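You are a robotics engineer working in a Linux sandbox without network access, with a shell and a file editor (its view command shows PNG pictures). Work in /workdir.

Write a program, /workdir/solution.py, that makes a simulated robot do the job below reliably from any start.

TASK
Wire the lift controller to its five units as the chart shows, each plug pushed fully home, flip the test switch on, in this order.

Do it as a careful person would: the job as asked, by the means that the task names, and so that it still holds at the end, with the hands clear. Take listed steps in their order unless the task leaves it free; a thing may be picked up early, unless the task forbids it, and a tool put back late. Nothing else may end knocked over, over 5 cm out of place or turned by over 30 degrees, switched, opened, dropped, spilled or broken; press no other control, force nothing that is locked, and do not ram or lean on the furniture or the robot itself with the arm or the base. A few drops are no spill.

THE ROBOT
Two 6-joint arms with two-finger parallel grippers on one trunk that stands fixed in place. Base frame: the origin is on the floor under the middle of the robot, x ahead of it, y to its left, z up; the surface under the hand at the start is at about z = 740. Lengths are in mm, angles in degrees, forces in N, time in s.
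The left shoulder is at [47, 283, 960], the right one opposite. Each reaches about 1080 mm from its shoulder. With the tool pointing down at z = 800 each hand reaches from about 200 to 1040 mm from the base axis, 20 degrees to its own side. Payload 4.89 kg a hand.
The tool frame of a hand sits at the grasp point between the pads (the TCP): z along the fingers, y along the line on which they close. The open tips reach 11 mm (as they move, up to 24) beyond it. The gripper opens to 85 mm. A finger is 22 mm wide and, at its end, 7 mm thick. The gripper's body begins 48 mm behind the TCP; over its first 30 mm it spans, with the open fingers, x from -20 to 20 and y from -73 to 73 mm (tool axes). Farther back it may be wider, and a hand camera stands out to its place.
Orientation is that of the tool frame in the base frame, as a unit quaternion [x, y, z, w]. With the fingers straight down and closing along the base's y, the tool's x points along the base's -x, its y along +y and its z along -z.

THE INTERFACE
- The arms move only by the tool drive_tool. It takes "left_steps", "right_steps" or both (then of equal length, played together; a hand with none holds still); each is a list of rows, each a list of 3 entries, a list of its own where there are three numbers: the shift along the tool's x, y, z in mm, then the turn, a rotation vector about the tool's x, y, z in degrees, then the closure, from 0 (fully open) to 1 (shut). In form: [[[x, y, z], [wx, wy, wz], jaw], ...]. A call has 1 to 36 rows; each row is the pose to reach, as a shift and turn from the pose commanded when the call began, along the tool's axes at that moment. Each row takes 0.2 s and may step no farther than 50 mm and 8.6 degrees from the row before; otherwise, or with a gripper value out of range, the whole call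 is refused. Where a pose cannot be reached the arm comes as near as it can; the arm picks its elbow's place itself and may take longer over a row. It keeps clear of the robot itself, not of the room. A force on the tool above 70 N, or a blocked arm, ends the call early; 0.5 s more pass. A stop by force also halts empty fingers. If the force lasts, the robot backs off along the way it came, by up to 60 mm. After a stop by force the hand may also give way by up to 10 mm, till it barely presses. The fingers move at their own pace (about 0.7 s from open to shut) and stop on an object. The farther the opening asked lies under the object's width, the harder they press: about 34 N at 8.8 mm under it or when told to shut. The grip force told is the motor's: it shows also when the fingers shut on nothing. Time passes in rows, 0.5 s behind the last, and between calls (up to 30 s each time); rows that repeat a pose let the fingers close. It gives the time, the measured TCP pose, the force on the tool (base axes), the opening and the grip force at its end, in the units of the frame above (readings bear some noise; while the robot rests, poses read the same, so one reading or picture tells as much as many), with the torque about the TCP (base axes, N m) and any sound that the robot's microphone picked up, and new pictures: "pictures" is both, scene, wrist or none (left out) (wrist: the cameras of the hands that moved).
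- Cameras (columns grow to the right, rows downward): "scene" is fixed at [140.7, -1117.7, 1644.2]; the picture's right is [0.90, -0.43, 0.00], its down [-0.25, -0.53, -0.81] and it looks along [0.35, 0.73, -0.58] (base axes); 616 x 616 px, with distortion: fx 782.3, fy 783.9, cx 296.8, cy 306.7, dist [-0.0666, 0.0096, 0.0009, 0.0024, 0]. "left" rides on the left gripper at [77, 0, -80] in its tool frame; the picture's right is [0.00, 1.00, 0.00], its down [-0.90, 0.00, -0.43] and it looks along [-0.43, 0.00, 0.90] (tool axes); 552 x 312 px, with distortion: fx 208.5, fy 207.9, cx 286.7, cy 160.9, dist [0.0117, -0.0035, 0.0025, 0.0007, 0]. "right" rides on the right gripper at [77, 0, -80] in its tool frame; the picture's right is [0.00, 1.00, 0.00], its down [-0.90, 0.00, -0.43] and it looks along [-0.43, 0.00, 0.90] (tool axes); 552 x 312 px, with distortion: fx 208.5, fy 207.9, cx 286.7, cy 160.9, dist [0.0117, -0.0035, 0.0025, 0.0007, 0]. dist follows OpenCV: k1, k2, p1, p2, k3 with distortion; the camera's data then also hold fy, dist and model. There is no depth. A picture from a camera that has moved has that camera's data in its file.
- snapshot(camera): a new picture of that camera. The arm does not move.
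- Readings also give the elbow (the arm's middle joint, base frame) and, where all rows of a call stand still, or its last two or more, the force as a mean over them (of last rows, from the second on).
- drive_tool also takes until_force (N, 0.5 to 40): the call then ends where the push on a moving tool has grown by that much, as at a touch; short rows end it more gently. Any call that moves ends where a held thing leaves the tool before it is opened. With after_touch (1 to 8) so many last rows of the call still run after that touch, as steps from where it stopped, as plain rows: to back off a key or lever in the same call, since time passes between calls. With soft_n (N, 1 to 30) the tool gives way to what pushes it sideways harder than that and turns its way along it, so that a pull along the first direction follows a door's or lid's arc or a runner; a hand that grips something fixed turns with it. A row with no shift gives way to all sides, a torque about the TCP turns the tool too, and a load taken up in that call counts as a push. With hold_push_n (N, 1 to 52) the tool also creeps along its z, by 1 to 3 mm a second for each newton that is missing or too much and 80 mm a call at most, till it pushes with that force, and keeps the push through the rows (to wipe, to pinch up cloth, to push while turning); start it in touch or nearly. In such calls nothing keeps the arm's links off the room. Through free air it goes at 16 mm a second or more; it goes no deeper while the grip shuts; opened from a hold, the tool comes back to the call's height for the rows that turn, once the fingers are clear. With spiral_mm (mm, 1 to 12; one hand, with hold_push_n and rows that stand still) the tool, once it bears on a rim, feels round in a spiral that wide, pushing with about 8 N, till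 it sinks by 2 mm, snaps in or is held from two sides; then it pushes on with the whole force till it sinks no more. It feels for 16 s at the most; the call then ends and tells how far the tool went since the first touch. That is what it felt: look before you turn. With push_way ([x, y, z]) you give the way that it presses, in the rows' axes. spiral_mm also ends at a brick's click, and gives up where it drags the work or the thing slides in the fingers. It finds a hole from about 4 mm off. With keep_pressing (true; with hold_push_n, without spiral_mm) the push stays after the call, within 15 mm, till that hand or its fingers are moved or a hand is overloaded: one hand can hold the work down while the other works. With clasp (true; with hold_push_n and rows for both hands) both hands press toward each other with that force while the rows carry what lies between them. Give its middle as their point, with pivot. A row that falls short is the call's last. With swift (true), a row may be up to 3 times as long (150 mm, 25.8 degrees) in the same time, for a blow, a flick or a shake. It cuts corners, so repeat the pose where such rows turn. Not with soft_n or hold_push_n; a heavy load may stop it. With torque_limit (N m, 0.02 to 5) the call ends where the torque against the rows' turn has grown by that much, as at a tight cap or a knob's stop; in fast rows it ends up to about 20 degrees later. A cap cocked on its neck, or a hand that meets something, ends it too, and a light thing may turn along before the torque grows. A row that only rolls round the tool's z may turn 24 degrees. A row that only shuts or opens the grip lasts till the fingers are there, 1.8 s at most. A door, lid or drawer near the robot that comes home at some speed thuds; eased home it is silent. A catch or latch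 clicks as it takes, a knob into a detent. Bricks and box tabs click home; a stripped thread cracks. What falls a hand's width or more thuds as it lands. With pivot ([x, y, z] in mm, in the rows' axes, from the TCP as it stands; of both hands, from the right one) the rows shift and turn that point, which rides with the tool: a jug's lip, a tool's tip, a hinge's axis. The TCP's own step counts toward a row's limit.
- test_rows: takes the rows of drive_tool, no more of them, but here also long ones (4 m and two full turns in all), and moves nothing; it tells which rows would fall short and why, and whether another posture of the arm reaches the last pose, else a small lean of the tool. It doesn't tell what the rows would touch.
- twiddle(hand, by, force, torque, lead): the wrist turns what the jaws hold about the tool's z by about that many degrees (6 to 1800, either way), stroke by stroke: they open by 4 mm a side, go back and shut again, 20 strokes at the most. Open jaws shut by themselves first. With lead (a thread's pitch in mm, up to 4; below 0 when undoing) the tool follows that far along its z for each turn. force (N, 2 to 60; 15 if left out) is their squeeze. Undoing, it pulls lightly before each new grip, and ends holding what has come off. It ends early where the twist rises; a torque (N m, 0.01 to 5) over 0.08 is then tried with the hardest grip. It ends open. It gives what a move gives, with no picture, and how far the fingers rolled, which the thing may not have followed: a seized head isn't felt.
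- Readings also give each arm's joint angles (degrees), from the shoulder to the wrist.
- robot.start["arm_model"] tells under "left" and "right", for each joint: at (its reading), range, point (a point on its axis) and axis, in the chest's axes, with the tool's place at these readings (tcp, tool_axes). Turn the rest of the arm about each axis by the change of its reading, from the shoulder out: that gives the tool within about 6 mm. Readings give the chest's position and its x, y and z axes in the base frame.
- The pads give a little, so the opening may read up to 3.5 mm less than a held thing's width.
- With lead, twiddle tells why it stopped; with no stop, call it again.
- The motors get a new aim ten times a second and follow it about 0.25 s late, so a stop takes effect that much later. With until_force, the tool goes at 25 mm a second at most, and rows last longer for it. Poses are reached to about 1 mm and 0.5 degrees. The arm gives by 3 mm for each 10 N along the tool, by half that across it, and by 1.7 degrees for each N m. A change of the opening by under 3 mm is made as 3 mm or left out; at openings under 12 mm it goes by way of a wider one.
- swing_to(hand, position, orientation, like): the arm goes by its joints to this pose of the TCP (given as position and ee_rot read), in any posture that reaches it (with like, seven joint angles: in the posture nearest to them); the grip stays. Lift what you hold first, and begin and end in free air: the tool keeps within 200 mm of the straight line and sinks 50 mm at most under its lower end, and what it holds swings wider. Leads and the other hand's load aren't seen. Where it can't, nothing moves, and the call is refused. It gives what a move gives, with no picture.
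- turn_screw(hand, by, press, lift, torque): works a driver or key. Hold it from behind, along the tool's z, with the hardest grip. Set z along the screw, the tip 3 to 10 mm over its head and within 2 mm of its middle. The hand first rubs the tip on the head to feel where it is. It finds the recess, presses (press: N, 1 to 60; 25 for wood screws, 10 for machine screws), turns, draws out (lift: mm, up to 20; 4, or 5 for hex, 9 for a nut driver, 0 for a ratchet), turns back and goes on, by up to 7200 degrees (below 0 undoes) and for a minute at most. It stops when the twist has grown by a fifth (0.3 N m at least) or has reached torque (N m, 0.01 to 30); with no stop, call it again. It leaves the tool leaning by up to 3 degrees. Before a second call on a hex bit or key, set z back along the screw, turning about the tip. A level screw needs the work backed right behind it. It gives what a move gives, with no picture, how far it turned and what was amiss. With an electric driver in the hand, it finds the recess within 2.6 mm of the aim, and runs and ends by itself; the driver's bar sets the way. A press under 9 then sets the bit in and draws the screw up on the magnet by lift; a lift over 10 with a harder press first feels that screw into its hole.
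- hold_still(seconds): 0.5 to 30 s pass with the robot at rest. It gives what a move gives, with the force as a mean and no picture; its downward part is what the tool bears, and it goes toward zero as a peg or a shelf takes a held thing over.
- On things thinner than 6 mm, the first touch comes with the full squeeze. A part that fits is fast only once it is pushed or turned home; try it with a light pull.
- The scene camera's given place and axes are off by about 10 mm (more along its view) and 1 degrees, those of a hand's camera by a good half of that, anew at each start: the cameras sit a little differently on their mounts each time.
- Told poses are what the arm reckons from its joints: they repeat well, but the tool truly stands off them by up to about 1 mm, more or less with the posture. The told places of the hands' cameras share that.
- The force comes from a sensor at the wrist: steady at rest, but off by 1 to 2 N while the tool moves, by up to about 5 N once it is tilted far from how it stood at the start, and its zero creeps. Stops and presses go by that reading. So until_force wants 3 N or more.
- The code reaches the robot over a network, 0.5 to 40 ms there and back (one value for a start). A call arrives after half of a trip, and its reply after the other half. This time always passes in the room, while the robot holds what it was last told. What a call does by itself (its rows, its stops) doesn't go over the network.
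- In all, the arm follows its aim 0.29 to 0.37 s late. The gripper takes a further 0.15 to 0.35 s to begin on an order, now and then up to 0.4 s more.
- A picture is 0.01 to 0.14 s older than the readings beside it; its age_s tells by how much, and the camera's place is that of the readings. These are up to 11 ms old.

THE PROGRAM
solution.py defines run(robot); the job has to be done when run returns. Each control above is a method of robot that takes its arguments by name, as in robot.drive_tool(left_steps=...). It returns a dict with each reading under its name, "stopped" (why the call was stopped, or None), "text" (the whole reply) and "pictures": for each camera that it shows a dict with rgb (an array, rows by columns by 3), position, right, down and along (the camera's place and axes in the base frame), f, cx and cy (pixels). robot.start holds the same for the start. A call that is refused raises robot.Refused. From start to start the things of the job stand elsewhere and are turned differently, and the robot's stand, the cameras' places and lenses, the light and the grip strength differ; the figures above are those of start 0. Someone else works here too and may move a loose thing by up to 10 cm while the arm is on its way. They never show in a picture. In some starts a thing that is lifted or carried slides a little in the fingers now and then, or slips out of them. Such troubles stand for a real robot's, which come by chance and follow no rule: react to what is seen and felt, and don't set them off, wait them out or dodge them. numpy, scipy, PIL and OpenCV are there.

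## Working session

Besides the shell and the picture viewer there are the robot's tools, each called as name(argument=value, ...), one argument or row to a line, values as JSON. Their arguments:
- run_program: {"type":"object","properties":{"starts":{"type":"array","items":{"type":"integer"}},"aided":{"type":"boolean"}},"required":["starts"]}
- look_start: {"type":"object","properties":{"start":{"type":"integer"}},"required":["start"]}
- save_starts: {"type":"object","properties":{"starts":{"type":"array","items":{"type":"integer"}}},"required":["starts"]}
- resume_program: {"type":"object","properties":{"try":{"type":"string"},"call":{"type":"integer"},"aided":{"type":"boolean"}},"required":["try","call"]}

Start 0 reads:
clock: 0.0
left_position: [600.3, 234.4, 1103.6]
left_ee_rot: [0.0, 1.0, 0.0, 0.0]
left_wrist_force: [0.0, 0.0, 0.0]
left_torque: [0.0, 0.0, 0.0]
left_finger_gap: 85.2
left_grasp_force: 0.1
left_joint angles: [5.4, 8.7, 0.0, 86.3, 95.0, 90.0, 5.4]
left_elbow: [124.0, 407.0, 1380.0]
right_position: [596.6, -337.4, 1179.5]
right_ee_rot: [0.001, 1.0, 0.0, 0.0]
right_wrist_force: [0.0, 0.0, 0.0]
right_torque: [0.0, 0.0, 0.0]
right_finger_gap: 85.2
right_grasp_force: 0.0
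right_joint angles: [-5.5, 4.9, 0.0, 79.5, 84.4, 90.0, -5.5]
right_elbow: [97.0, -417.1, 1382.9]
chest position: [0.1, -0.1, 960.0]
chest axes: [[1.0, -0.0004, 0.0], [0.0004, 1.0, 0.0], [0.0, 0.0, 1.0]]
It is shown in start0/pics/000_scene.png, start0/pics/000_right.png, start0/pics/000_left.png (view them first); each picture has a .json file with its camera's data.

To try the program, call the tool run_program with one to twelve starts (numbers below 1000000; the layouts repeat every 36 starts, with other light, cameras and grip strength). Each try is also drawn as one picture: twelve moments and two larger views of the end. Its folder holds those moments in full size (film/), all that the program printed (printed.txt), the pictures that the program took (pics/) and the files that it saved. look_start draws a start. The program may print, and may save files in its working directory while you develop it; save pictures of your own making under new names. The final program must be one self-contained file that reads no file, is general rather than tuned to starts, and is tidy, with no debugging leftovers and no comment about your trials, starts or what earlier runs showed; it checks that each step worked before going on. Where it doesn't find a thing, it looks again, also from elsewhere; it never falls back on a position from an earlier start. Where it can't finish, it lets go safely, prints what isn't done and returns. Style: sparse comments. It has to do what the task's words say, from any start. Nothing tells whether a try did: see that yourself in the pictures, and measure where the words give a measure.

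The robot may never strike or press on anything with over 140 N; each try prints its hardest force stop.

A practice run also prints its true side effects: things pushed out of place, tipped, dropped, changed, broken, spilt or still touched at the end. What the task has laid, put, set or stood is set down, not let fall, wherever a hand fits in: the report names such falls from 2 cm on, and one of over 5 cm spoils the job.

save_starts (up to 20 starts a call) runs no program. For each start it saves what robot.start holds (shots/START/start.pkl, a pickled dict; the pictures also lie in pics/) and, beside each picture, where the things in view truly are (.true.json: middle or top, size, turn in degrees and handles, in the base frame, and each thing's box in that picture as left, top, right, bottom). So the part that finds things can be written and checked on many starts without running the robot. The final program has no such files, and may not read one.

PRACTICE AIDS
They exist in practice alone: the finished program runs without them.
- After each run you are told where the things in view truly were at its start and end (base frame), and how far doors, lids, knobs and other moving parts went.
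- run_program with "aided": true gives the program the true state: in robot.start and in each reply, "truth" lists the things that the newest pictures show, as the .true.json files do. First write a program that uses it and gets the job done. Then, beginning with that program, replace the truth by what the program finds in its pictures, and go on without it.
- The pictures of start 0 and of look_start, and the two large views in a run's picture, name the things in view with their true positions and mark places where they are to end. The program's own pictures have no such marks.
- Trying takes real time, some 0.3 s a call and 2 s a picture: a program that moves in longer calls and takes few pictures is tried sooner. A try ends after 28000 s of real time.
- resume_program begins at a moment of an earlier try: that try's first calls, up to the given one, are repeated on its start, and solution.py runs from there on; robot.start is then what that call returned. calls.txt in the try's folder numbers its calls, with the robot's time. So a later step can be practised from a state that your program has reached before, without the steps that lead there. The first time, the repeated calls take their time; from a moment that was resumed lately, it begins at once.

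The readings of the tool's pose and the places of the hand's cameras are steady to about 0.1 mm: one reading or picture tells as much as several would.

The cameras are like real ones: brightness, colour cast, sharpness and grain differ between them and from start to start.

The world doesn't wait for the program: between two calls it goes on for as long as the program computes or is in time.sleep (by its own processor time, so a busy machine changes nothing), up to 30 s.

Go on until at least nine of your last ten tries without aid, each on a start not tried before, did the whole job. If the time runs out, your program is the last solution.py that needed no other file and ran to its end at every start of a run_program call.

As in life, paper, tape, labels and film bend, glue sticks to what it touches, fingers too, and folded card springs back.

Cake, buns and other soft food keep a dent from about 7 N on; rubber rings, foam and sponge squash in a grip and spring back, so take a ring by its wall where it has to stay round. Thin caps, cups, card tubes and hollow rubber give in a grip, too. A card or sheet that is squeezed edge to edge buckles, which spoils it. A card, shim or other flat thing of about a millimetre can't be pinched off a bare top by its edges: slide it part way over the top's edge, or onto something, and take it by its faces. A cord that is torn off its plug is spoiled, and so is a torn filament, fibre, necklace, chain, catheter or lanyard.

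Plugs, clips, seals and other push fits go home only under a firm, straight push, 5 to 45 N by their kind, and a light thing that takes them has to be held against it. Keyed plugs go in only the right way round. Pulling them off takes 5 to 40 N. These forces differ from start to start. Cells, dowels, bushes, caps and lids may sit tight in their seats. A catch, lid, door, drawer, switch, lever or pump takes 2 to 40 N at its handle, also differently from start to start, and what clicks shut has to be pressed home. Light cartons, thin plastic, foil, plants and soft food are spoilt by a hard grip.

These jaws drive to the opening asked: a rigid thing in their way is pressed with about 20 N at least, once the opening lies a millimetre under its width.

```bash
cd /workdir; ls -laR . | head -50; cat start0/pics/*.json; nproc; free -g; python3 -V
```

```text
.:
total 16
drwxr-xr-x  4 agent agent 4096 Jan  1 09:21 .
drwxr-xr-x 22 root  root  4096 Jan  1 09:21 ..
drwxr-xr-x  2 agent agent 4096 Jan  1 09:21 pics
drwxr-xr-x  3 agent agent 4096 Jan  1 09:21 start0

./pics:
total 8
drwxr-xr-x 2 agent agent 4096 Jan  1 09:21 .
drwxr-xr-x 4 agent agent 4096 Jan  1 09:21 ..

./start0:
total 12
drwxr-xr-x 3 agent agent 4096 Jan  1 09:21 .
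drwxr-xr-x 4 agent agent 4096 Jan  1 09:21 ..
drwxr-xr-x 2 agent agent 4096 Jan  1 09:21 pics

./start0/pics:
total 1088
drwxr-xr-x 2 agent agent   4096 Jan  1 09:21 .
drwxr-xr-x 3 agent agent   4096 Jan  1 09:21 ..
-rw-r--r-- 1 agent agent    270 Jan  1  1970 000_left.json
-rw-r--r-- 1 agent agent 295271 Jan  1  1970 000_left.png
-rw-r--r-- 1 agent agent    270 Jan  1  1970 000_right.json
-rw-r--r-- 1 agent agent 240520 Jan  1  1970 000_right.png
-rw-r--r-- 1 agent agent    275 Jan  1  1970 000_scene.json
-rw-r--r-- 1 agent agent 551607 Jan  1  1970 000_scene.png
{"position": [522.6, 234.5, 1183.9], "right": [0.0008, 1.0, 0.001], "down": [0.9031, -0.0011, 0.4294], "along": [0.4294, 0.0006, -0.9031], "f": 208.5, "cx": 286.7, "cy": 160.9, "fy": 207.9, "dist": [0.0117, -0.0035, 0.0025, 0.0007, 0], "model": "radial", "age_s": 0.101}{"position": [519.8, -337.7, 1259.3], "right": [0.0016, 1.0, 0.0009], "down": [0.903, -0.0018, 0.4295], "along": [0.4295, 0.0001, -0.903], "f": 208.5, "cx": 286.7, "cy": 160.9, "fy": 207.9, "dist": [0.0117, -0.0035, 0.0025, 0.0007, 0], "model": "radial", "age_s": 0.097}{"position": [140.7, -1117.7, 1644.2], "right": [0.9033, -0.4291, 0.0], "down": [-0.2508, -0.5278, -0.8115], "along": [0.3482, 0.733, -0.5844], "f": 782.3, "cx": 296.8, "cy": 306.7, "fy": 783.9, "dist": [-0.0666, 0.0096, 0.0009, 0.0024, 0], "model": "radial", "age_s": 0.091}2
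               total        used        free      shared  buff/cache   available
Mem:               3           0           3           0           0           3
Swap:              0           0           0
Python 3.13.15
```

View /workdir/start0/pics/000_scene.png

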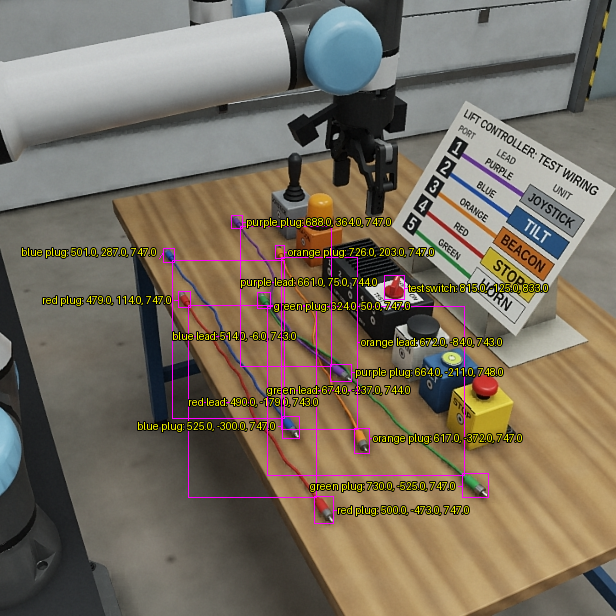

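View /workdir/start0/pics/000_right.png

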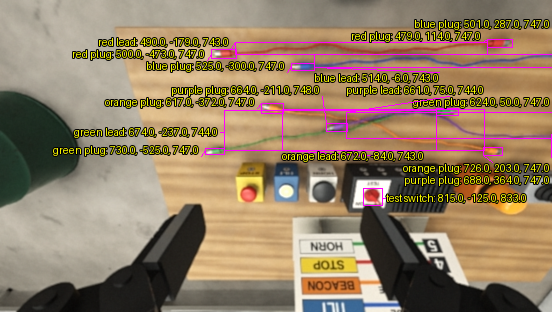

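View /workdir/start0/pics/000_left.png

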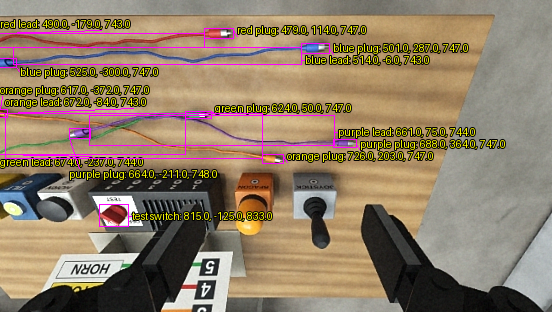

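save_starts(
  starts=[0,1,2,3,4,5,6,7,8,9,10,11,12,13,14,15,16,17,18,19],
)

```text
shots/0: start.pkl, pics/000_scene.true.json, pics/000_right.true.json, pics/000_left.true.json
shots/1: start.pkl, pics/000_scene.true.json, pics/000_right.true.json, pics/000_left.true.json
shots/2: start.pkl, pics/000_scene.true.json, pics/000_right.true.json, pics/000_left.true.json
shots/3: start.pkl, pics/000_scene.true.json, pics/000_right.true.json, pics/000_left.true.json
shots/4: start.pkl, pics/000_scene.true.json, pics/000_right.true.json, pics/000_left.true.json
shots/5: start.pkl, pics/000_scene.true.json, pics/000_right.true.json, pics/000_left.true.json
shots/6: start.pkl, pics/000_scene.true.json, pics/000_right.true.json, pics/000_left.true.json
shots/7: start.pkl, pics/000_scene.true.json, pics/000_right.true.json, pics/000_left.true.json
shots/8: start.pkl, pics/000_scene.true.json, pics/000_right.true.json, pics/000_left.true.json
shots/9: start.pkl, pics/000_scene.true.json, pics/000_right.true.json, pics/000_left.true.json
shots/10: start.pkl, pics/000_scene.true.json, pics/000_right.true.json, pics/000_left.true.json
shots/11: start.pkl, pics/000_scene.true.json, pics/000_right.true.json, pics/000_left.true.json
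shots/12: start.pkl, pics/000_scene.true.json, pics/000_right.true.json, pics/000_left.true.json
shots/13: start.pkl, pics/000_scene.true.json, pics/000_right.true.json, pics/000_left.true.json
shots/14: start.pkl, pics/000_scene.true.json, pics/000_right.true.json, pics/000_left.true.json
start 15: the simulator could not run this start; take another
shots/16: start.pkl, pics/000_scene.true.json, pics/000_right.true.json, pics/000_left.true.json
shots/17: start.pkl, pics/000_scene.true.json, pics/000_right.true.json, pics/000_left.true.json
shots/18: start.pkl, pics/000_scene.true.json, pics/000_right.true.json, pics/000_left.true.json
shots/19: start.pkl, pics/000_scene.true.json, pics/000_right.true.json, pics/000_left.true.json
```

```bash
cd /workdir; ls shots shots/0 shots/0/pics; cat shots/0/pics/000_scene.true.json; python3 -c "
import pickle,pprint
d=pickle.load(open('shots/0/start.pkl','rb'))
for k,v in d.items():
    if k=='pictures':
        for c,p in v.items(): print(c,{a:(b if a!='rgb' else b.shape) for a,b in p.items()})
    else: print(k); pprint.pprint(v)
"; pip list 2>/dev/null
```

```text
shots:
0
1
10
11
12
13
14
16
17
18
19
2
3
4
5
6
7
8
9

shots/0:
pics
start.pkl

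shots/0/pics:
000_left.json
000_left.png
000_left.true.json
000_right.json
000_right.png
000_right.true.json
000_scene.json
000_scene.png
000_scene.true.json
{"time_s": 0.0, "things": [{"name": "red lead", "centre": [490.0, -179.0, 743.0], "corners": [[499.0, -449.0, 747.0], [499.0, -449.0, 747.0], [480.0, 90.0, 747.0], [480.0, 90.0, 747.0]], "top_z": 747.0, "box": [188, 305, 316, 497]}, {"name": "red plug", "centre": [479.0, 114.0, 747.0], "size": [15.0, 15.0, 52.0], "yaw": 9.0, "tilt": 90, "foot_top_z": [740.0, 755.0], "box": [178, 291, 190, 307]}, {"name": "red plug", "centre": [500.0, -473.0, 747.0], "size": [15.0, 15.0, 52.0], "yaw": 5.0, "tilt": 90, "foot_top_z": [740.0, 755.0], "box": [314, 496, 333, 523]}, {"name": "blue lead", "centre": [514.0, -6.0, 743.0], "corners": [[524.0, -276.0, 747.0], [524.0, -276.0, 747.0], [502.0, 263.0, 747.0], [502.0, 263.0, 747.0]], "top_z": 747.0, "box": [172, 260, 284, 418]}, {"name": "blue plug", "centre": [501.0, 287.0, 747.0], "size": [15.0, 15.0, 52.0], "yaw": 11.0, "tilt": 90, "foot_top_z": [740.0, 755.0], "box": [163, 248, 174, 262]}, {"name": "blue plug", "centre": [525.0, -300.0, 747.0], "size": [15.0, 15.0, 52.0], "yaw": 4.0, "tilt": 90, "foot_top_z": [740.0, 755.0], "box": [282, 416, 299, 438]}, {"name": "green lead", "centre": [674.0, -237.0, 744.0], "corners": [[726.0, -502.0, 747.0], [726.0, -502.0, 747.0], [624.0, 27.0, 747.0], [624.0, 27.0, 747.0]], "top_z": 747.0, "box": [267, 306, 464, 475]}, {"name": "green plug", "centre": [624.0, 50.0, 747.0], "size": [15.0, 15.0, 52.0], "yaw": -1.0, "tilt": 90, "foot_top_z": [739.0, 756.0], "box": [257, 292, 270, 308]}, {"name": "green plug", "centre": [730.0, -525.0, 747.0], "size": [15.0, 15.0, 52.0], "yaw": -171.0, "tilt": 90, "foot_top_z": [739.0, 756.0], "box": [462, 473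, 488, 497]}, {"name": "orange lead", "centre": [672.0, -84.0, 743.0], "corners": [[622.0, -348.0, 747.0], [722.0, 180.0, 747.0], [722.0, 180.0, 747.0], [622.0, -348.0, 747.0]], "top_z": 747.0, "box": [281, 257, 357, 429]}, {"name": "orange plug", "centre": [617.0, -372.0, 747.0], "size": [15.0, 15.0, 52.0], "yaw": -4.0, "tilt": 90, "foot_top_z": [740.0, 755.0], "box": [354, 428, 369, 453]}, {"name": "orange plug", "centre": [726.0, 203.0, 747.0], "size": [15.0, 15.0, 52.0], "yaw": -9.0, "tilt": 90, "foot_top_z": [740.0, 755.0], "box": [275, 245, 284, 258]}, {"name": "purple lead", "centre": [661.0, 75.0, 744.0], "corners": [[658.0, -188.0, 747.0], [688.0, 340.0, 747.0], [688.0, 340.0, 747.0], [658.0, -188.0, 747.0]], "top_z": 747.0, "box": [240, 226, 331, 366]}, {"name": "purple plug", "centre": [664.0, -211.0, 748.0], "size": [15.0, 15.0, 52.0], "yaw": -162.0, "tilt": 89, "foot_top_z": [739.0, 756.0], "box": [330, 364, 351, 381]}, {"name": "purple plug", "centre": [688.0, 364.0, 747.0], "size": [15.0, 15.0, 52.0], "yaw": 0.0, "tilt": 90, "foot_top_z": [739.0, 756.0], "box": [231, 215, 242, 228]}, {"name": "test switch", "centre": [815.0, -125.0, 833.0], "handles": [[815.0, -125.0, 840.0]], "moves": "turns", "axis": [0.0, 0.0, -1.0], "pivot": [815.0, -125.0, 822.0], "now": 0.0, "shut_open": [0.0, 90.0], "box": [384, 275, 404, 299]}]}stopped
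None
text
('clock: 0.0\n'
 'left_position: [600.3, 234.4, 1103.6]\n'
 'left_ee_rot: [0.0, 1.0, 0.0, 0.0]\n'
 'left_wrist_force: [0.0, 0.0, 0.0]\n'
 'left_torque: [0.0, 0.0, 0.0]\n'
 'left_finger_gap: 85.2\n'
 'left_grasp_force: 0.1\n'
 'left_joint angles: [5.4, 8.7, 0.0, 86.3, 95.0, 90.0, 5.4]\n'
 'left_elbow: [124.0, 407.0, 1380.0]\n'
 'right_position: [596.6, -337.4, 1179.5]\n'
 'right_ee_rot: [0.001, 1.0, 0.0, 0.0]\n'
 'right_wrist_force: [0.0, 0.0, 0.0]\n'
 'right_torque: [0.0, 0.0, 0.0]\n'
 'right_finger_gap: 85.2\n'
 'right_grasp_force: 0.0\n'
 'right_joint angles: [-5.5, 4.9, 0.0, 79.5, 84.4, 90.0, -5.5]\n'
 'right_elbow: [97.0, -417.1, 1382.9]\n'
 'chest position: [0.1, -0.1, 960.0]\n'
 'chest axes: [[1.0, -0.0004, 0.0], [0.0004, 1.0, 0.0], [0.0, 0.0, 1.0]]')
clock
0.0
left_position
[600.3, 234.4, 1103.6]
left_ee_rot
[0.0, 1.0, 0.0, 0.0]
left_wrist_force
[0.0, 0.0, 0.0]
left_torque
[0.0, 0.0, 0.0]
left_finger_gap
85.2
left_grasp_force
0.1
left_joint angles
[5.4, 8.7, 0.0, 86.3, 95.0, 90.0, 5.4]
left_elbow
[124.0, 407.0, 1380.0]
right_position
[596.6, -337.4, 1179.5]
right_ee_rot
[0.001, 1.0, 0.0, 0.0]
right_wrist_force
[0.0, 0.0, 0.0]
right_torque
[0.0, 0.0, 0.0]
right_finger_gap
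85.2
right_grasp_force
0.0
right_joint angles
[-5.5, 4.9, 0.0, 79.5, 84.4, 90.0, -5.5]
right_elbow
[97.0, -417.1, 1382.9]
chest position
[0.1, -0.1, 960.0]
chest axes
[[1.0, -0.0004, 0.0], [0.0004, 1.0, 0.0], [0.0, 0.0, 1.0]]
scene {'position': array([  140.7, -1117.7,  1644.2]), 'right': array([ 0.9033, -0.4291,  0.    ]), 'down': array([-0.2508, -0.5278, -0.8115]), 'along': array([ 0.3482,  0.733 , -0.5844]), 'f': 782.3, 'cx': 296.8, 'cy': 306.7, 'fy': 783.9, 'dist': array([-0.0666,  0.0096,  0.0009,  0.0024,  0.    ]), 'model': 'radial', 'age_s': 0.091, 'rgb': (616, 616, 3)}
right {'position': array([ 519.8, -337.7, 1259.3]), 'right': array([1.6e-03, 1.0e+00, 9.0e-04]), 'down': array([ 0.903 , -0.0018,  0.4295]), 'along': array([ 4.295e-01,  1.000e-04, -9.030e-01]), 'f': 208.5, 'cx': 286.7, 'cy': 160.9, 'fy': 207.9, 'dist': array([ 0.0117, -0.0035,  0.0025,  0.0007,  0.    ]), 'model': 'radial', 'age_s': 0.097, 'rgb': (312, 552, 3)}
left {'position': array([ 522.6,  234.5, 1183.9]), 'right': array([8.e-04, 1.e+00, 1.e-03]), 'down': array([ 0.9031, -0.0011,  0.4294]), 'along': array([ 4.294e-01,  6.000e-04, -9.031e-01]), 'f': 208.5, 'cx': 286.7, 'cy': 160.9, 'fy': 207.9, 'dist': array([ 0.0117, -0.0035,  0.0025,  0.0007,  0.    ]), 'model': 'radial', 'age_s': 0.101, 'rgb': (312, 552, 3)}
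arm_model
{'left': {'at': [5.38, 8.73, 0.0, 86.28, 95.02, 89.99, 5.37],
          'axis': [[0.0, 0.0, -1.0],
                   [0.0937, 0.9956, 0.0],
                   [0.0, 0.0, 0.0],
                   [0.0937, 0.9956, 0.0],
                   [-0.0937, -0.9956, 0.0],
                   [0.9956, -0.0937, 0.0],
                   [0.0, 0.0003, 1.0]],
          'point': [[60.0, 420.0, 0.0],
                    [47.1, 282.6, 0.0],
                    [47.1, 282.6, 0.0],
                    [123.6, 407.0, 420.1],
                    [512.4, 370.4, 385.8],
                    [500.5, 243.9, 385.8],
                    [600.0, 234.5, 285.8]],
          'range': [[-170.0, 170.0],
                    [-95.0, 112.0],
                    [0.0, 0.0],
                    [2.0, 164.0],
                    [-66.0, 273.0],
                    [-170.0, 170.0],
                    [-175.0, 175.0]],
          'slides': [False, False, False, False, False, False, False],
          'tcp': [600.0, 234.5, 143.7],
          'tool_axes': [[-1.0, 0.0002, 0.0],
                        [0.0002, 1.0, -0.0003],
                        [0.0, -0.0003, -1.0]]},
 'right': {'at': [-5.52, 4.89, 0.0, 79.55, 84.43, 90.01, -5.47],
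           'axis': [[0.0, 0.0, 1.0],
                    [0.0962, 0.9954, 0.0],
                    [0.0, 0.0, 0.0],
                    [0.0962, 0.9954, 0.0],
                    [-0.0962, -0.9954, 0.0],
                    [-0.9954, 0.0962, 0.0001],
                    [-0.0001, -0.0001, -1.0]],
           'point': [[60.0, -420.0, 0.0],
                     [73.3, -282.6, 0.0],
                     [73.3, -282.6, 0.0],
                     [96.7, -416.5, 423.5],
                     [485.1, -454.0, 461.5],
                     [497.3, -327.6, 461.5],
                     [596.8, -337.3, 361.5]],
           'range': [[-170.0, 170.0],
                     [-95.0, 112.0],
                     [0.0, 0.0],
                     [2.0, 164.0],
                     [-66.0, 273.0],
                     [-170.0, 170.0],
                     [-175.0, 175.0]],
           'slides': [False, False, False, False, False, False, False],
           'tcp': [596.8, -337.3, 219.4],
           'tool_axes': [[-1.0, 0.0009, 0.0001],
                         [0.0009, 1.0, -0.0001],
                         [-0.0001, -0.0001, -1.0]]}}
```

View /workdir/tmp/a.png

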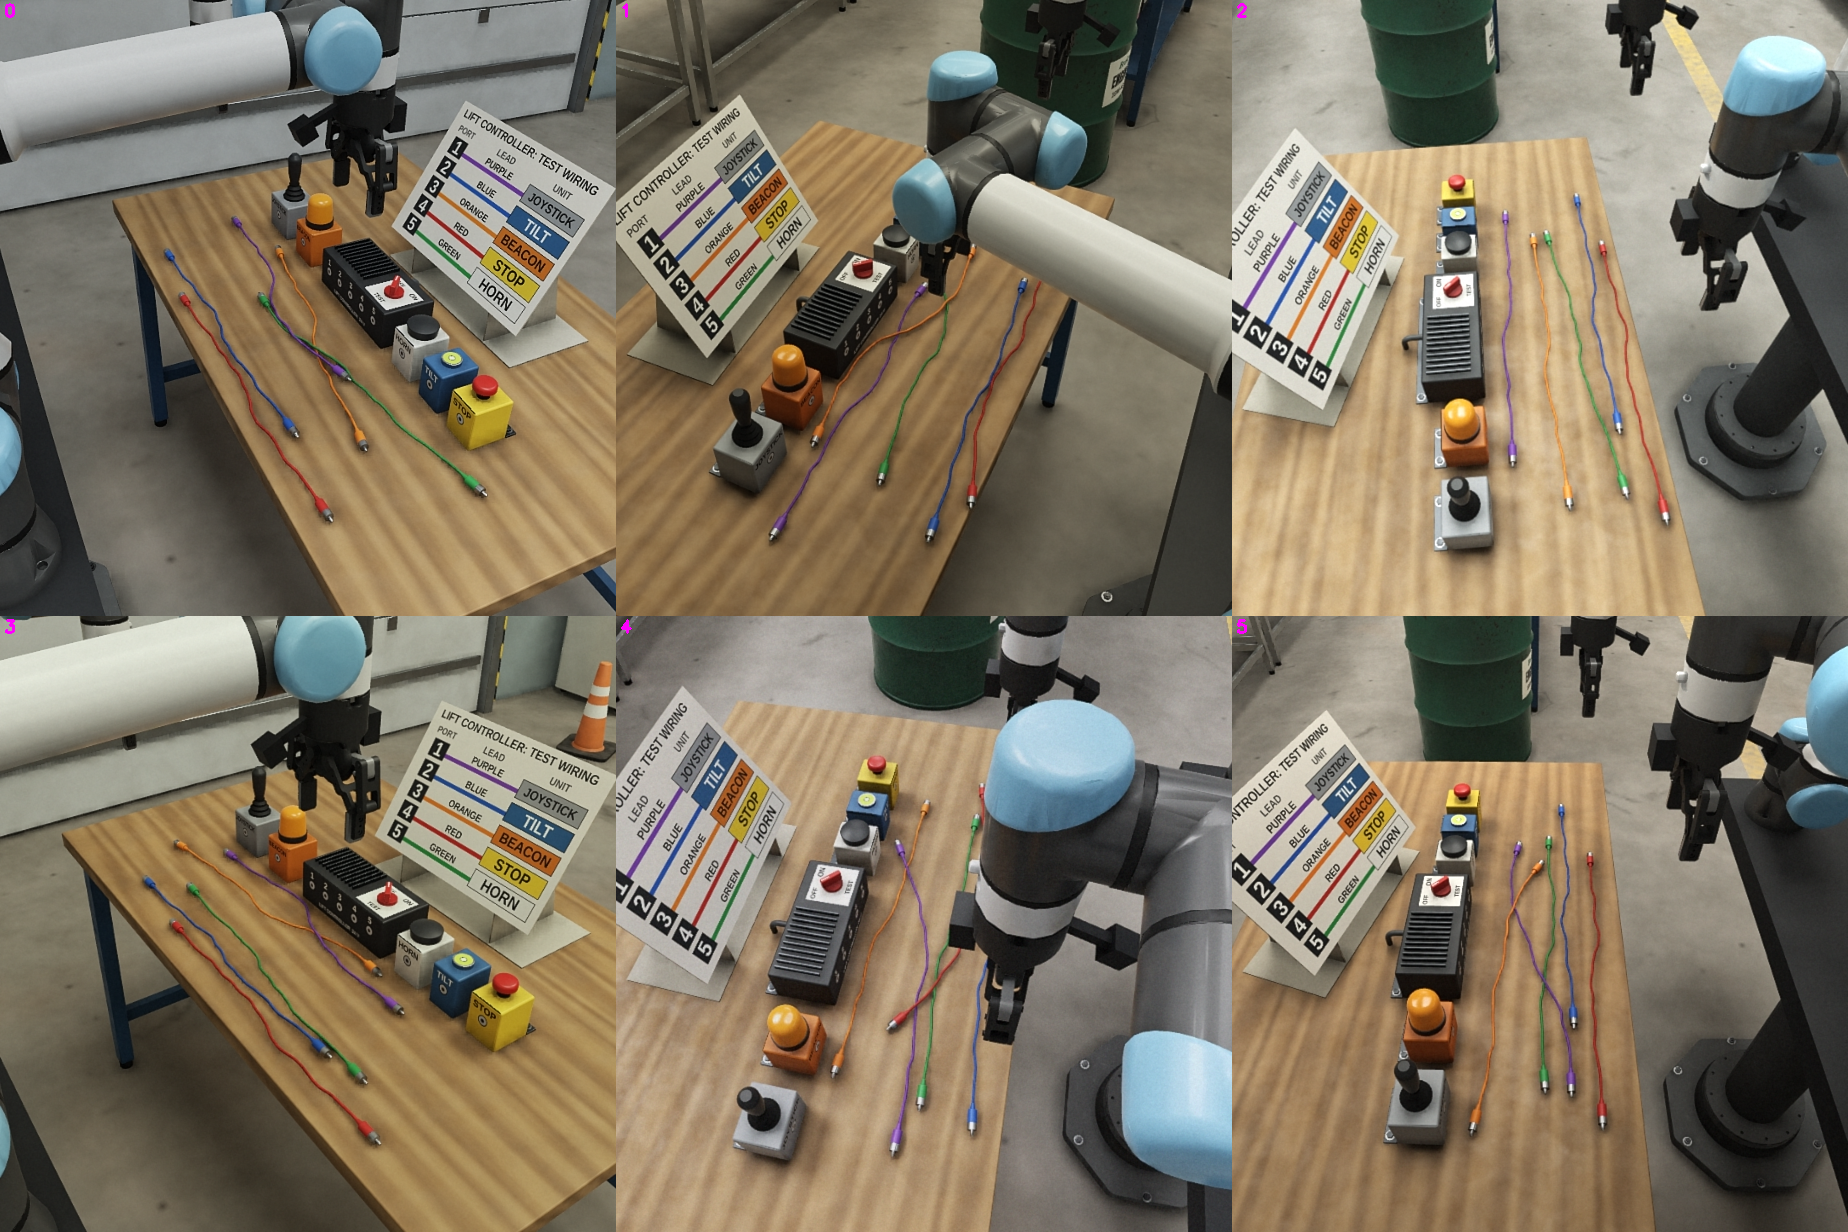

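View /workdir/tmp/b.png

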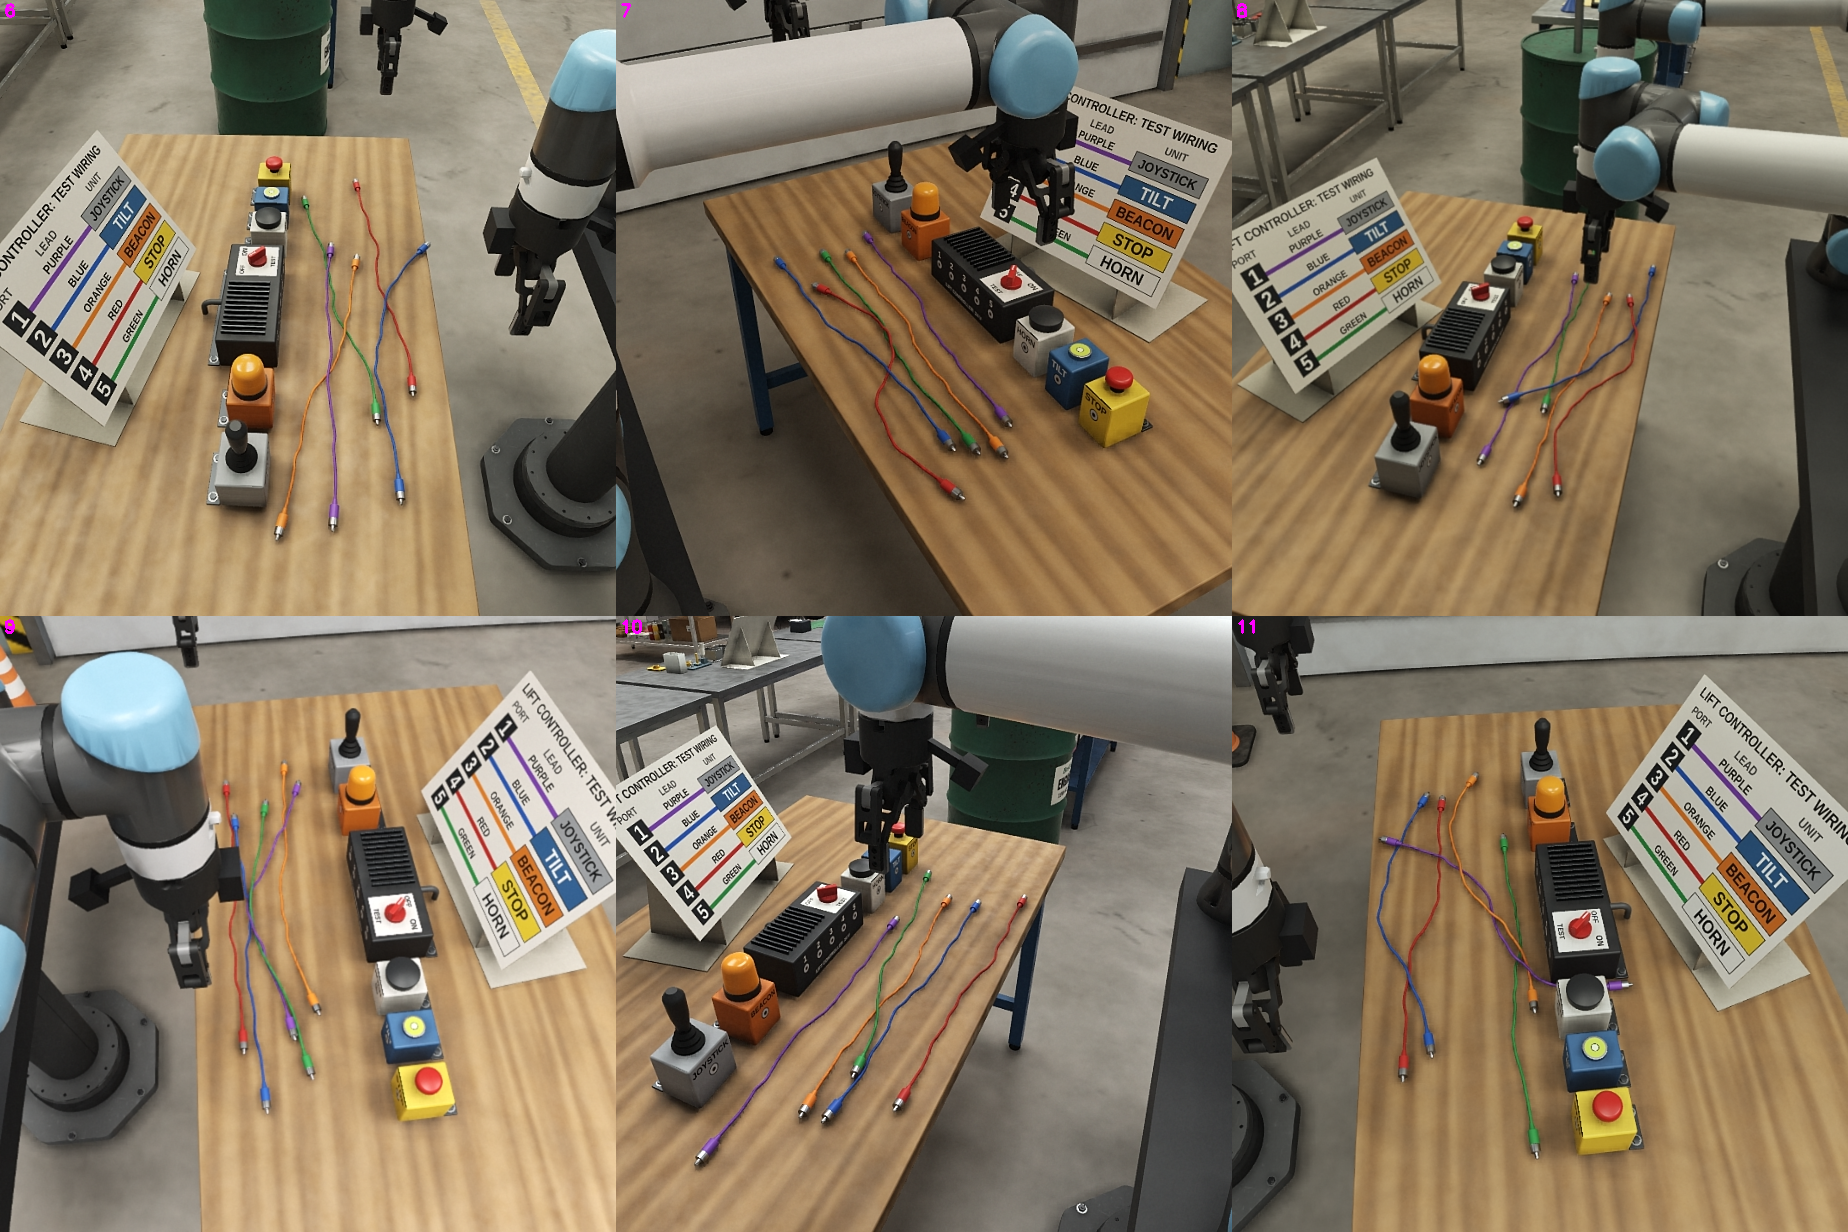

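save_starts(
  starts=[20,21,22,23,24,25,26,27,28,29,30,31,32,33,34,35,51],
)

```text
shots/20: start.pkl, pics/000_scene.true.json, pics/000_right.true.json, pics/000_left.true.json
shots/21: start.pkl, pics/000_scene.true.json, pics/000_right.true.json, pics/000_left.true.json
shots/22: start.pkl, pics/000_scene.true.json, pics/000_right.true.json, pics/000_left.true.json
shots/23: start.pkl, pics/000_scene.true.json, pics/000_right.true.json, pics/000_left.true.json
shots/24: start.pkl, pics/000_scene.true.json, pics/000_right.true.json, pics/000_left.true.json
shots/25: start.pkl, pics/000_scene.true.json, pics/000_right.true.json, pics/000_left.true.json
shots/26: start.pkl, pics/000_scene.true.json, pics/000_right.true.json, pics/000_left.true.json
shots/27: start.pkl, pics/000_scene.true.json, pics/000_right.true.json, pics/000_left.true.json
shots/28: start.pkl, pics/000_scene.true.json, pics/000_right.true.json, pics/000_left.true.json
shots/29: start.pkl, pics/000_scene.true.json, pics/000_right.true.json, pics/000_left.true.json
shots/30: start.pkl, pics/000_scene.true.json, pics/000_right.true.json, pics/000_left.true.json
shots/31: start.pkl, pics/000_scene.true.json, pics/000_right.true.json, pics/000_left.true.json
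shots/32: start.pkl, pics/000_scene.true.json, pics/000_right.true.json, pics/000_left.true.json
shots/33: start.pkl, pics/000_scene.true.json, pics/000_right.true.json, pics/000_left.true.json
shots/34: start.pkl, pics/000_scene.true.json, pics/000_right.true.json, pics/000_left.true.json
shots/35: start.pkl, pics/000_scene.true.json, pics/000_right.true.json, pics/000_left.true.json
shots/51: start.pkl, pics/000_scene.true.json, pics/000_right.true.json, pics/000_left.true.json
```

```bash
cd /workdir; python3 -c "
from tools import *
S=[12,13,14,51,16,17,18,19,20,21,22,23]
cv2.imwrite('tmp/a.png',montage([cv2.imread(f'shots/{s}/pics/000_scene.png') for s in S],4,0.8,labels=S))
S=list(range(24,36))
cv2.imwrite('tmp/b.png',montage([cv2.imread(f'shots/{s}/pics/000_scene.png') for s in S],4,0.8,labels=S))
import glob
for s in sorted(int(x.split('/')[1]) for x in glob.glob('shots/*')):
    T={}
    for c in ['scene','left','right']:
        for t in json.load(open(f'shots/{s}/pics/000_{c}.true.json'))['things']:
            T[(t['name'],tuple(t['centre']))]=t
    d=pickle.load(open(f'shots/{s}/start.pkl','rb'))
    sw=[t for k,t in T.items() if k[0]=='test switch']
    P=np.array([k[1] for k in T if 'plug' in k[0]])
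    print(s,sw[0]['centre'] if sw else None,len(P),P.min(0),P.max(0),d['left_position'],d['right_position'],d['chest position'], set(k[0] for k in T if 'plug' not in k[0] and 'lead' not in k[0] and 'switch' not in k[0]))
"
```

```text
0 [815.0, -125.0, 833.0] 10 [ 479. -525.  747.] [730. 364. 748.] [600.3, 234.4, 1103.6] [596.6, -337.4, 1179.5] [0.1, -0.1, 960.0] set()
1 [815.0, -125.0, 833.0] 10 [ 457. -383.  747.] [748. 380. 747.] [549.0, 111.1, 1123.3] [557.6, -349.1, 1180.4] [-0.0, -0.1, 959.9] set()
2 [865.0, -25.0, 833.0] 10 [ 530. -340.  747.] [773. 412. 747.] [515.1, 221.6, 1129.1] [511.0, -230.6, 1142.5] [-0.1, 0.2, 959.9] set()
3 [865.0, -125.0, 833.0] 10 [ 553. -476.  747.] [784. 381. 747.] [522.1, 203.4, 1105.0] [554.5, -361.9, 1185.5] [0.1, -0.1, 960.2] set()
4 [815.0, -75.0, 833.0] 10 [ 500. -432.  747.] [734. 327. 748.] [503.2, 246.7, 1185.3] [527.4, -189.9, 1102.7] [-0.1, 0.1, 959.9] set()
5 [815.0, -125.0, 833.0] 10 [ 505. -478.  747.] [720. 302. 747.] [460.4, 115.7, 1195.0] [540.8, -333.1, 1117.5] [-0.0, -0.1, 959.9] set()
6 [865.0, -125.0, 833.0] 10 [ 508. -473.  747.] [791. 367. 747.] [516.4, 216.9, 1124.7] [630.1, -340.6, 1104.5] [-0.1, 0.0, 960.1] set()
7 [815.0, -75.0, 833.0] 10 [ 514. -369.  747.] [712. 304. 747.] [555.2, 232.6, 1186.5] [624.2, -345.9, 1145.0] [0.1, -0.0, 960.0] set()
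8 [815.0, -75.0, 833.0] 10 [ 484. -462.  747.] [694. 342. 751.] [540.0, 148.6, 1094.1] [607.8, -347.0, 1098.0] [0.1, -0.0, 960.0] set()
9 [815.0, -75.0, 833.0] 10 [ 529. -349.  747.] [685. 390. 747.] [517.0, 217.1, 1177.8] [519.9, -289.0, 1164.7] [0.2, 0.0, 960.0] set()
10 [815.0, -75.0, 833.0] 10 [ 483. -349.  747.] [716. 441. 747.] [519.8, 210.5, 1146.6] [561.5, -256.5, 1167.9] [0.0, 0.1, 960.0] set()
11 [915.0, 25.0, 833.0] 10 [ 588. -282.  747.] [975. 498. 748.] [516.1, 218.3, 1136.9] [564.0, -235.6, 1119.4] [0.2, -0.2, 960.1] set()
12 [815.0, -175.0, 833.0] 10 [ 502. -580.  747.] [685. 308. 747.] [465.3, 93.3, 1151.7] [501.6, -341.2, 1184.8] [0.2, 0.1, 959.9] set()
13 [815.0, -25.0, 833.0] 10 [ 506. -317.  747.] [705. 490. 751.] [504.2, 244.6, 1187.7] [534.0, -170.8, 1177.3] [-0.1, -0.1, 959.9] set()
14 [815.0, -75.0, 833.0] 10 [ 481. -380.  747.] [705. 416. 748.] [553.5, 255.8, 1141.8] [526.5, -192.1, 1174.7] [-0.0, -0.1, 959.9] set()
16 [815.0, -25.0, 833.0] 10 [ 482. -269.  747.] [723. 494. 747.] [497.0, 259.7, 1191.5] [509.4, -233.9, 1102.3] [0.0, 0.2, 960.1] set()
17 [815.0, -75.0, 833.0] 10 [ 485. -455.  747.] [727. 357. 748.] [591.7, 238.0, 1112.5] [619.4, -317.8, 1113.4] [0.1, -0.0, 960.2] set()
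18 [815.0, -125.0, 833.0] 10 [ 491. -432.  747.] [752. 358. 747.] [533.8, 171.7, 1109.1] [564.1, -335.7, 1200.0] [0.0, -0.1, 960.1] set()
19 [865.0, -125.0, 833.0] 10 [ 544. -457.  747.] [782. 363. 747.] [548.5, 116.3, 1129.7] [513.8, -224.4, 1195.0] [0.1, -0.1, 960.1] set()
20 [815.0, -75.0, 833.0] 10 [ 473. -387.  747.] [737. 365. 747.] [515.0, 221.2, 1130.4] [525.5, -194.7, 1158.2] [0.1, -0.1, 959.9] set()
21 [865.0, -75.0, 833.0] 10 [ 539. -348.  747.] [786. 389. 748.] [455.4, 131.4, 1197.8] [515.6, -218.9, 1168.1] [-0.0, 0.2, 959.9] set()
22 [865.0, -75.0, 833.0] 10 [ 570. -446.  747.] [800. 357. 748.] [519.0, 211.5, 1159.0] [593.0, -275.0, 1109.3] [-0.1, -0.1, 959.9] set()
23 [815.0, -25.0, 833.0] 10 [ 527. -353.  747.] [739. 463. 748.] [523.2, 201.3, 1142.7] [524.2, -198.4, 1189.3] [-0.0, 0.2, 959.9] set()
24 [815.0, -75.0, 833.0] 10 [ 508. -344.  747.] [748. 390. 747.] [511.3, 230.4, 1173.2] [490.8, -270.9, 1145.7] [0.0, -0.1, 960.2] set()
25 [865.0, -25.0, 833.0] 10 [ 534. -412.  747.] [809. 426. 748.] [553.5, 230.9, 1195.6] [506.2, -239.6, 1144.3] [0.1, 0.0, 959.9] set()
26 [815.0, -125.0, 833.0] 10 [ 481. -481.  747.] [749. 309. 748.] [527.8, 188.5, 1102.9] [492.7, -338.7, 1124.6] [0.2, -0.1, 959.8] set()
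27 [865.0, -125.0, 833.0] 10 [ 530. -489.  747.] [752. 338. 749.] [463.2, 101.6, 1181.6] [552.1, -295.5, 1133.3] [0.0, -0.2, 959.9] set()
28 [865.0, 25.0, 833.0] 10 [ 539. -303.  747.] [767. 405. 747.] [472.2, 301.9, 1118.6] [461.9, -109.9, 1190.4] [0.0, 0.0, 960.0] set()
29 [815.0, 25.0, 833.0] 10 [ 495. -331.  747.] [746. 517. 748.] [566.2, 376.9, 1119.8] [549.6, -108.2, 1140.5] [-0.1, -0.2, 960.1] set()
30 [815.0, -75.0, 833.0] 10 [ 483. -462.  747.] [715. 350. 747.] [526.8, 191.8, 1126.4] [495.1, -263.0, 1111.1] [0.0, 0.1, 960.0] set()
31 [865.0, -125.0, 833.0] 10 [ 555. -493.  747.] [763. 380. 748.] [535.9, 164.6, 1100.9] [512.3, -227.4, 1179.4] [-0.1, 0.1, 960.1] set()
32 [865.0, -75.0, 833.0] 10 [ 527. -478.  747.] [794. 401. 747.] [589.2, 197.9, 1106.3] [520.8, -207.7, 1176.6] [0.1, 0.1, 959.8] set()
33 [815.0, -125.0, 833.0] 10 [ 471. -477.  747.] [731. 393. 747.] [542.2, 142.3, 1139.1] [591.6, -373.6, 1118.8] [0.2, 0.0, 960.1] set()
34 [815.0, -75.0, 833.0] 10 [ 498. -414.  747.] [716. 333. 748.] [547.5, 245.9, 1129.5] [600.3, -234.7, 1112.8] [-0.0, 0.0, 960.0] set()
35 [815.0, -75.0, 833.0] 10 [ 493. -372.  747.] [716. 456. 747.] [507.6, 236.6, 1159.5] [490.2, -271.5, 1158.1] [-0.0, -0.0, 959.8] set()
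51 [865.0, -125.0, 833.0] 10 [ 533. -468.  747.] [794. 366. 750.] [464.6, 95.9, 1186.6] [488.6, -275.0, 1191.9] [-0.1, -0.1, 960.1] set()
```

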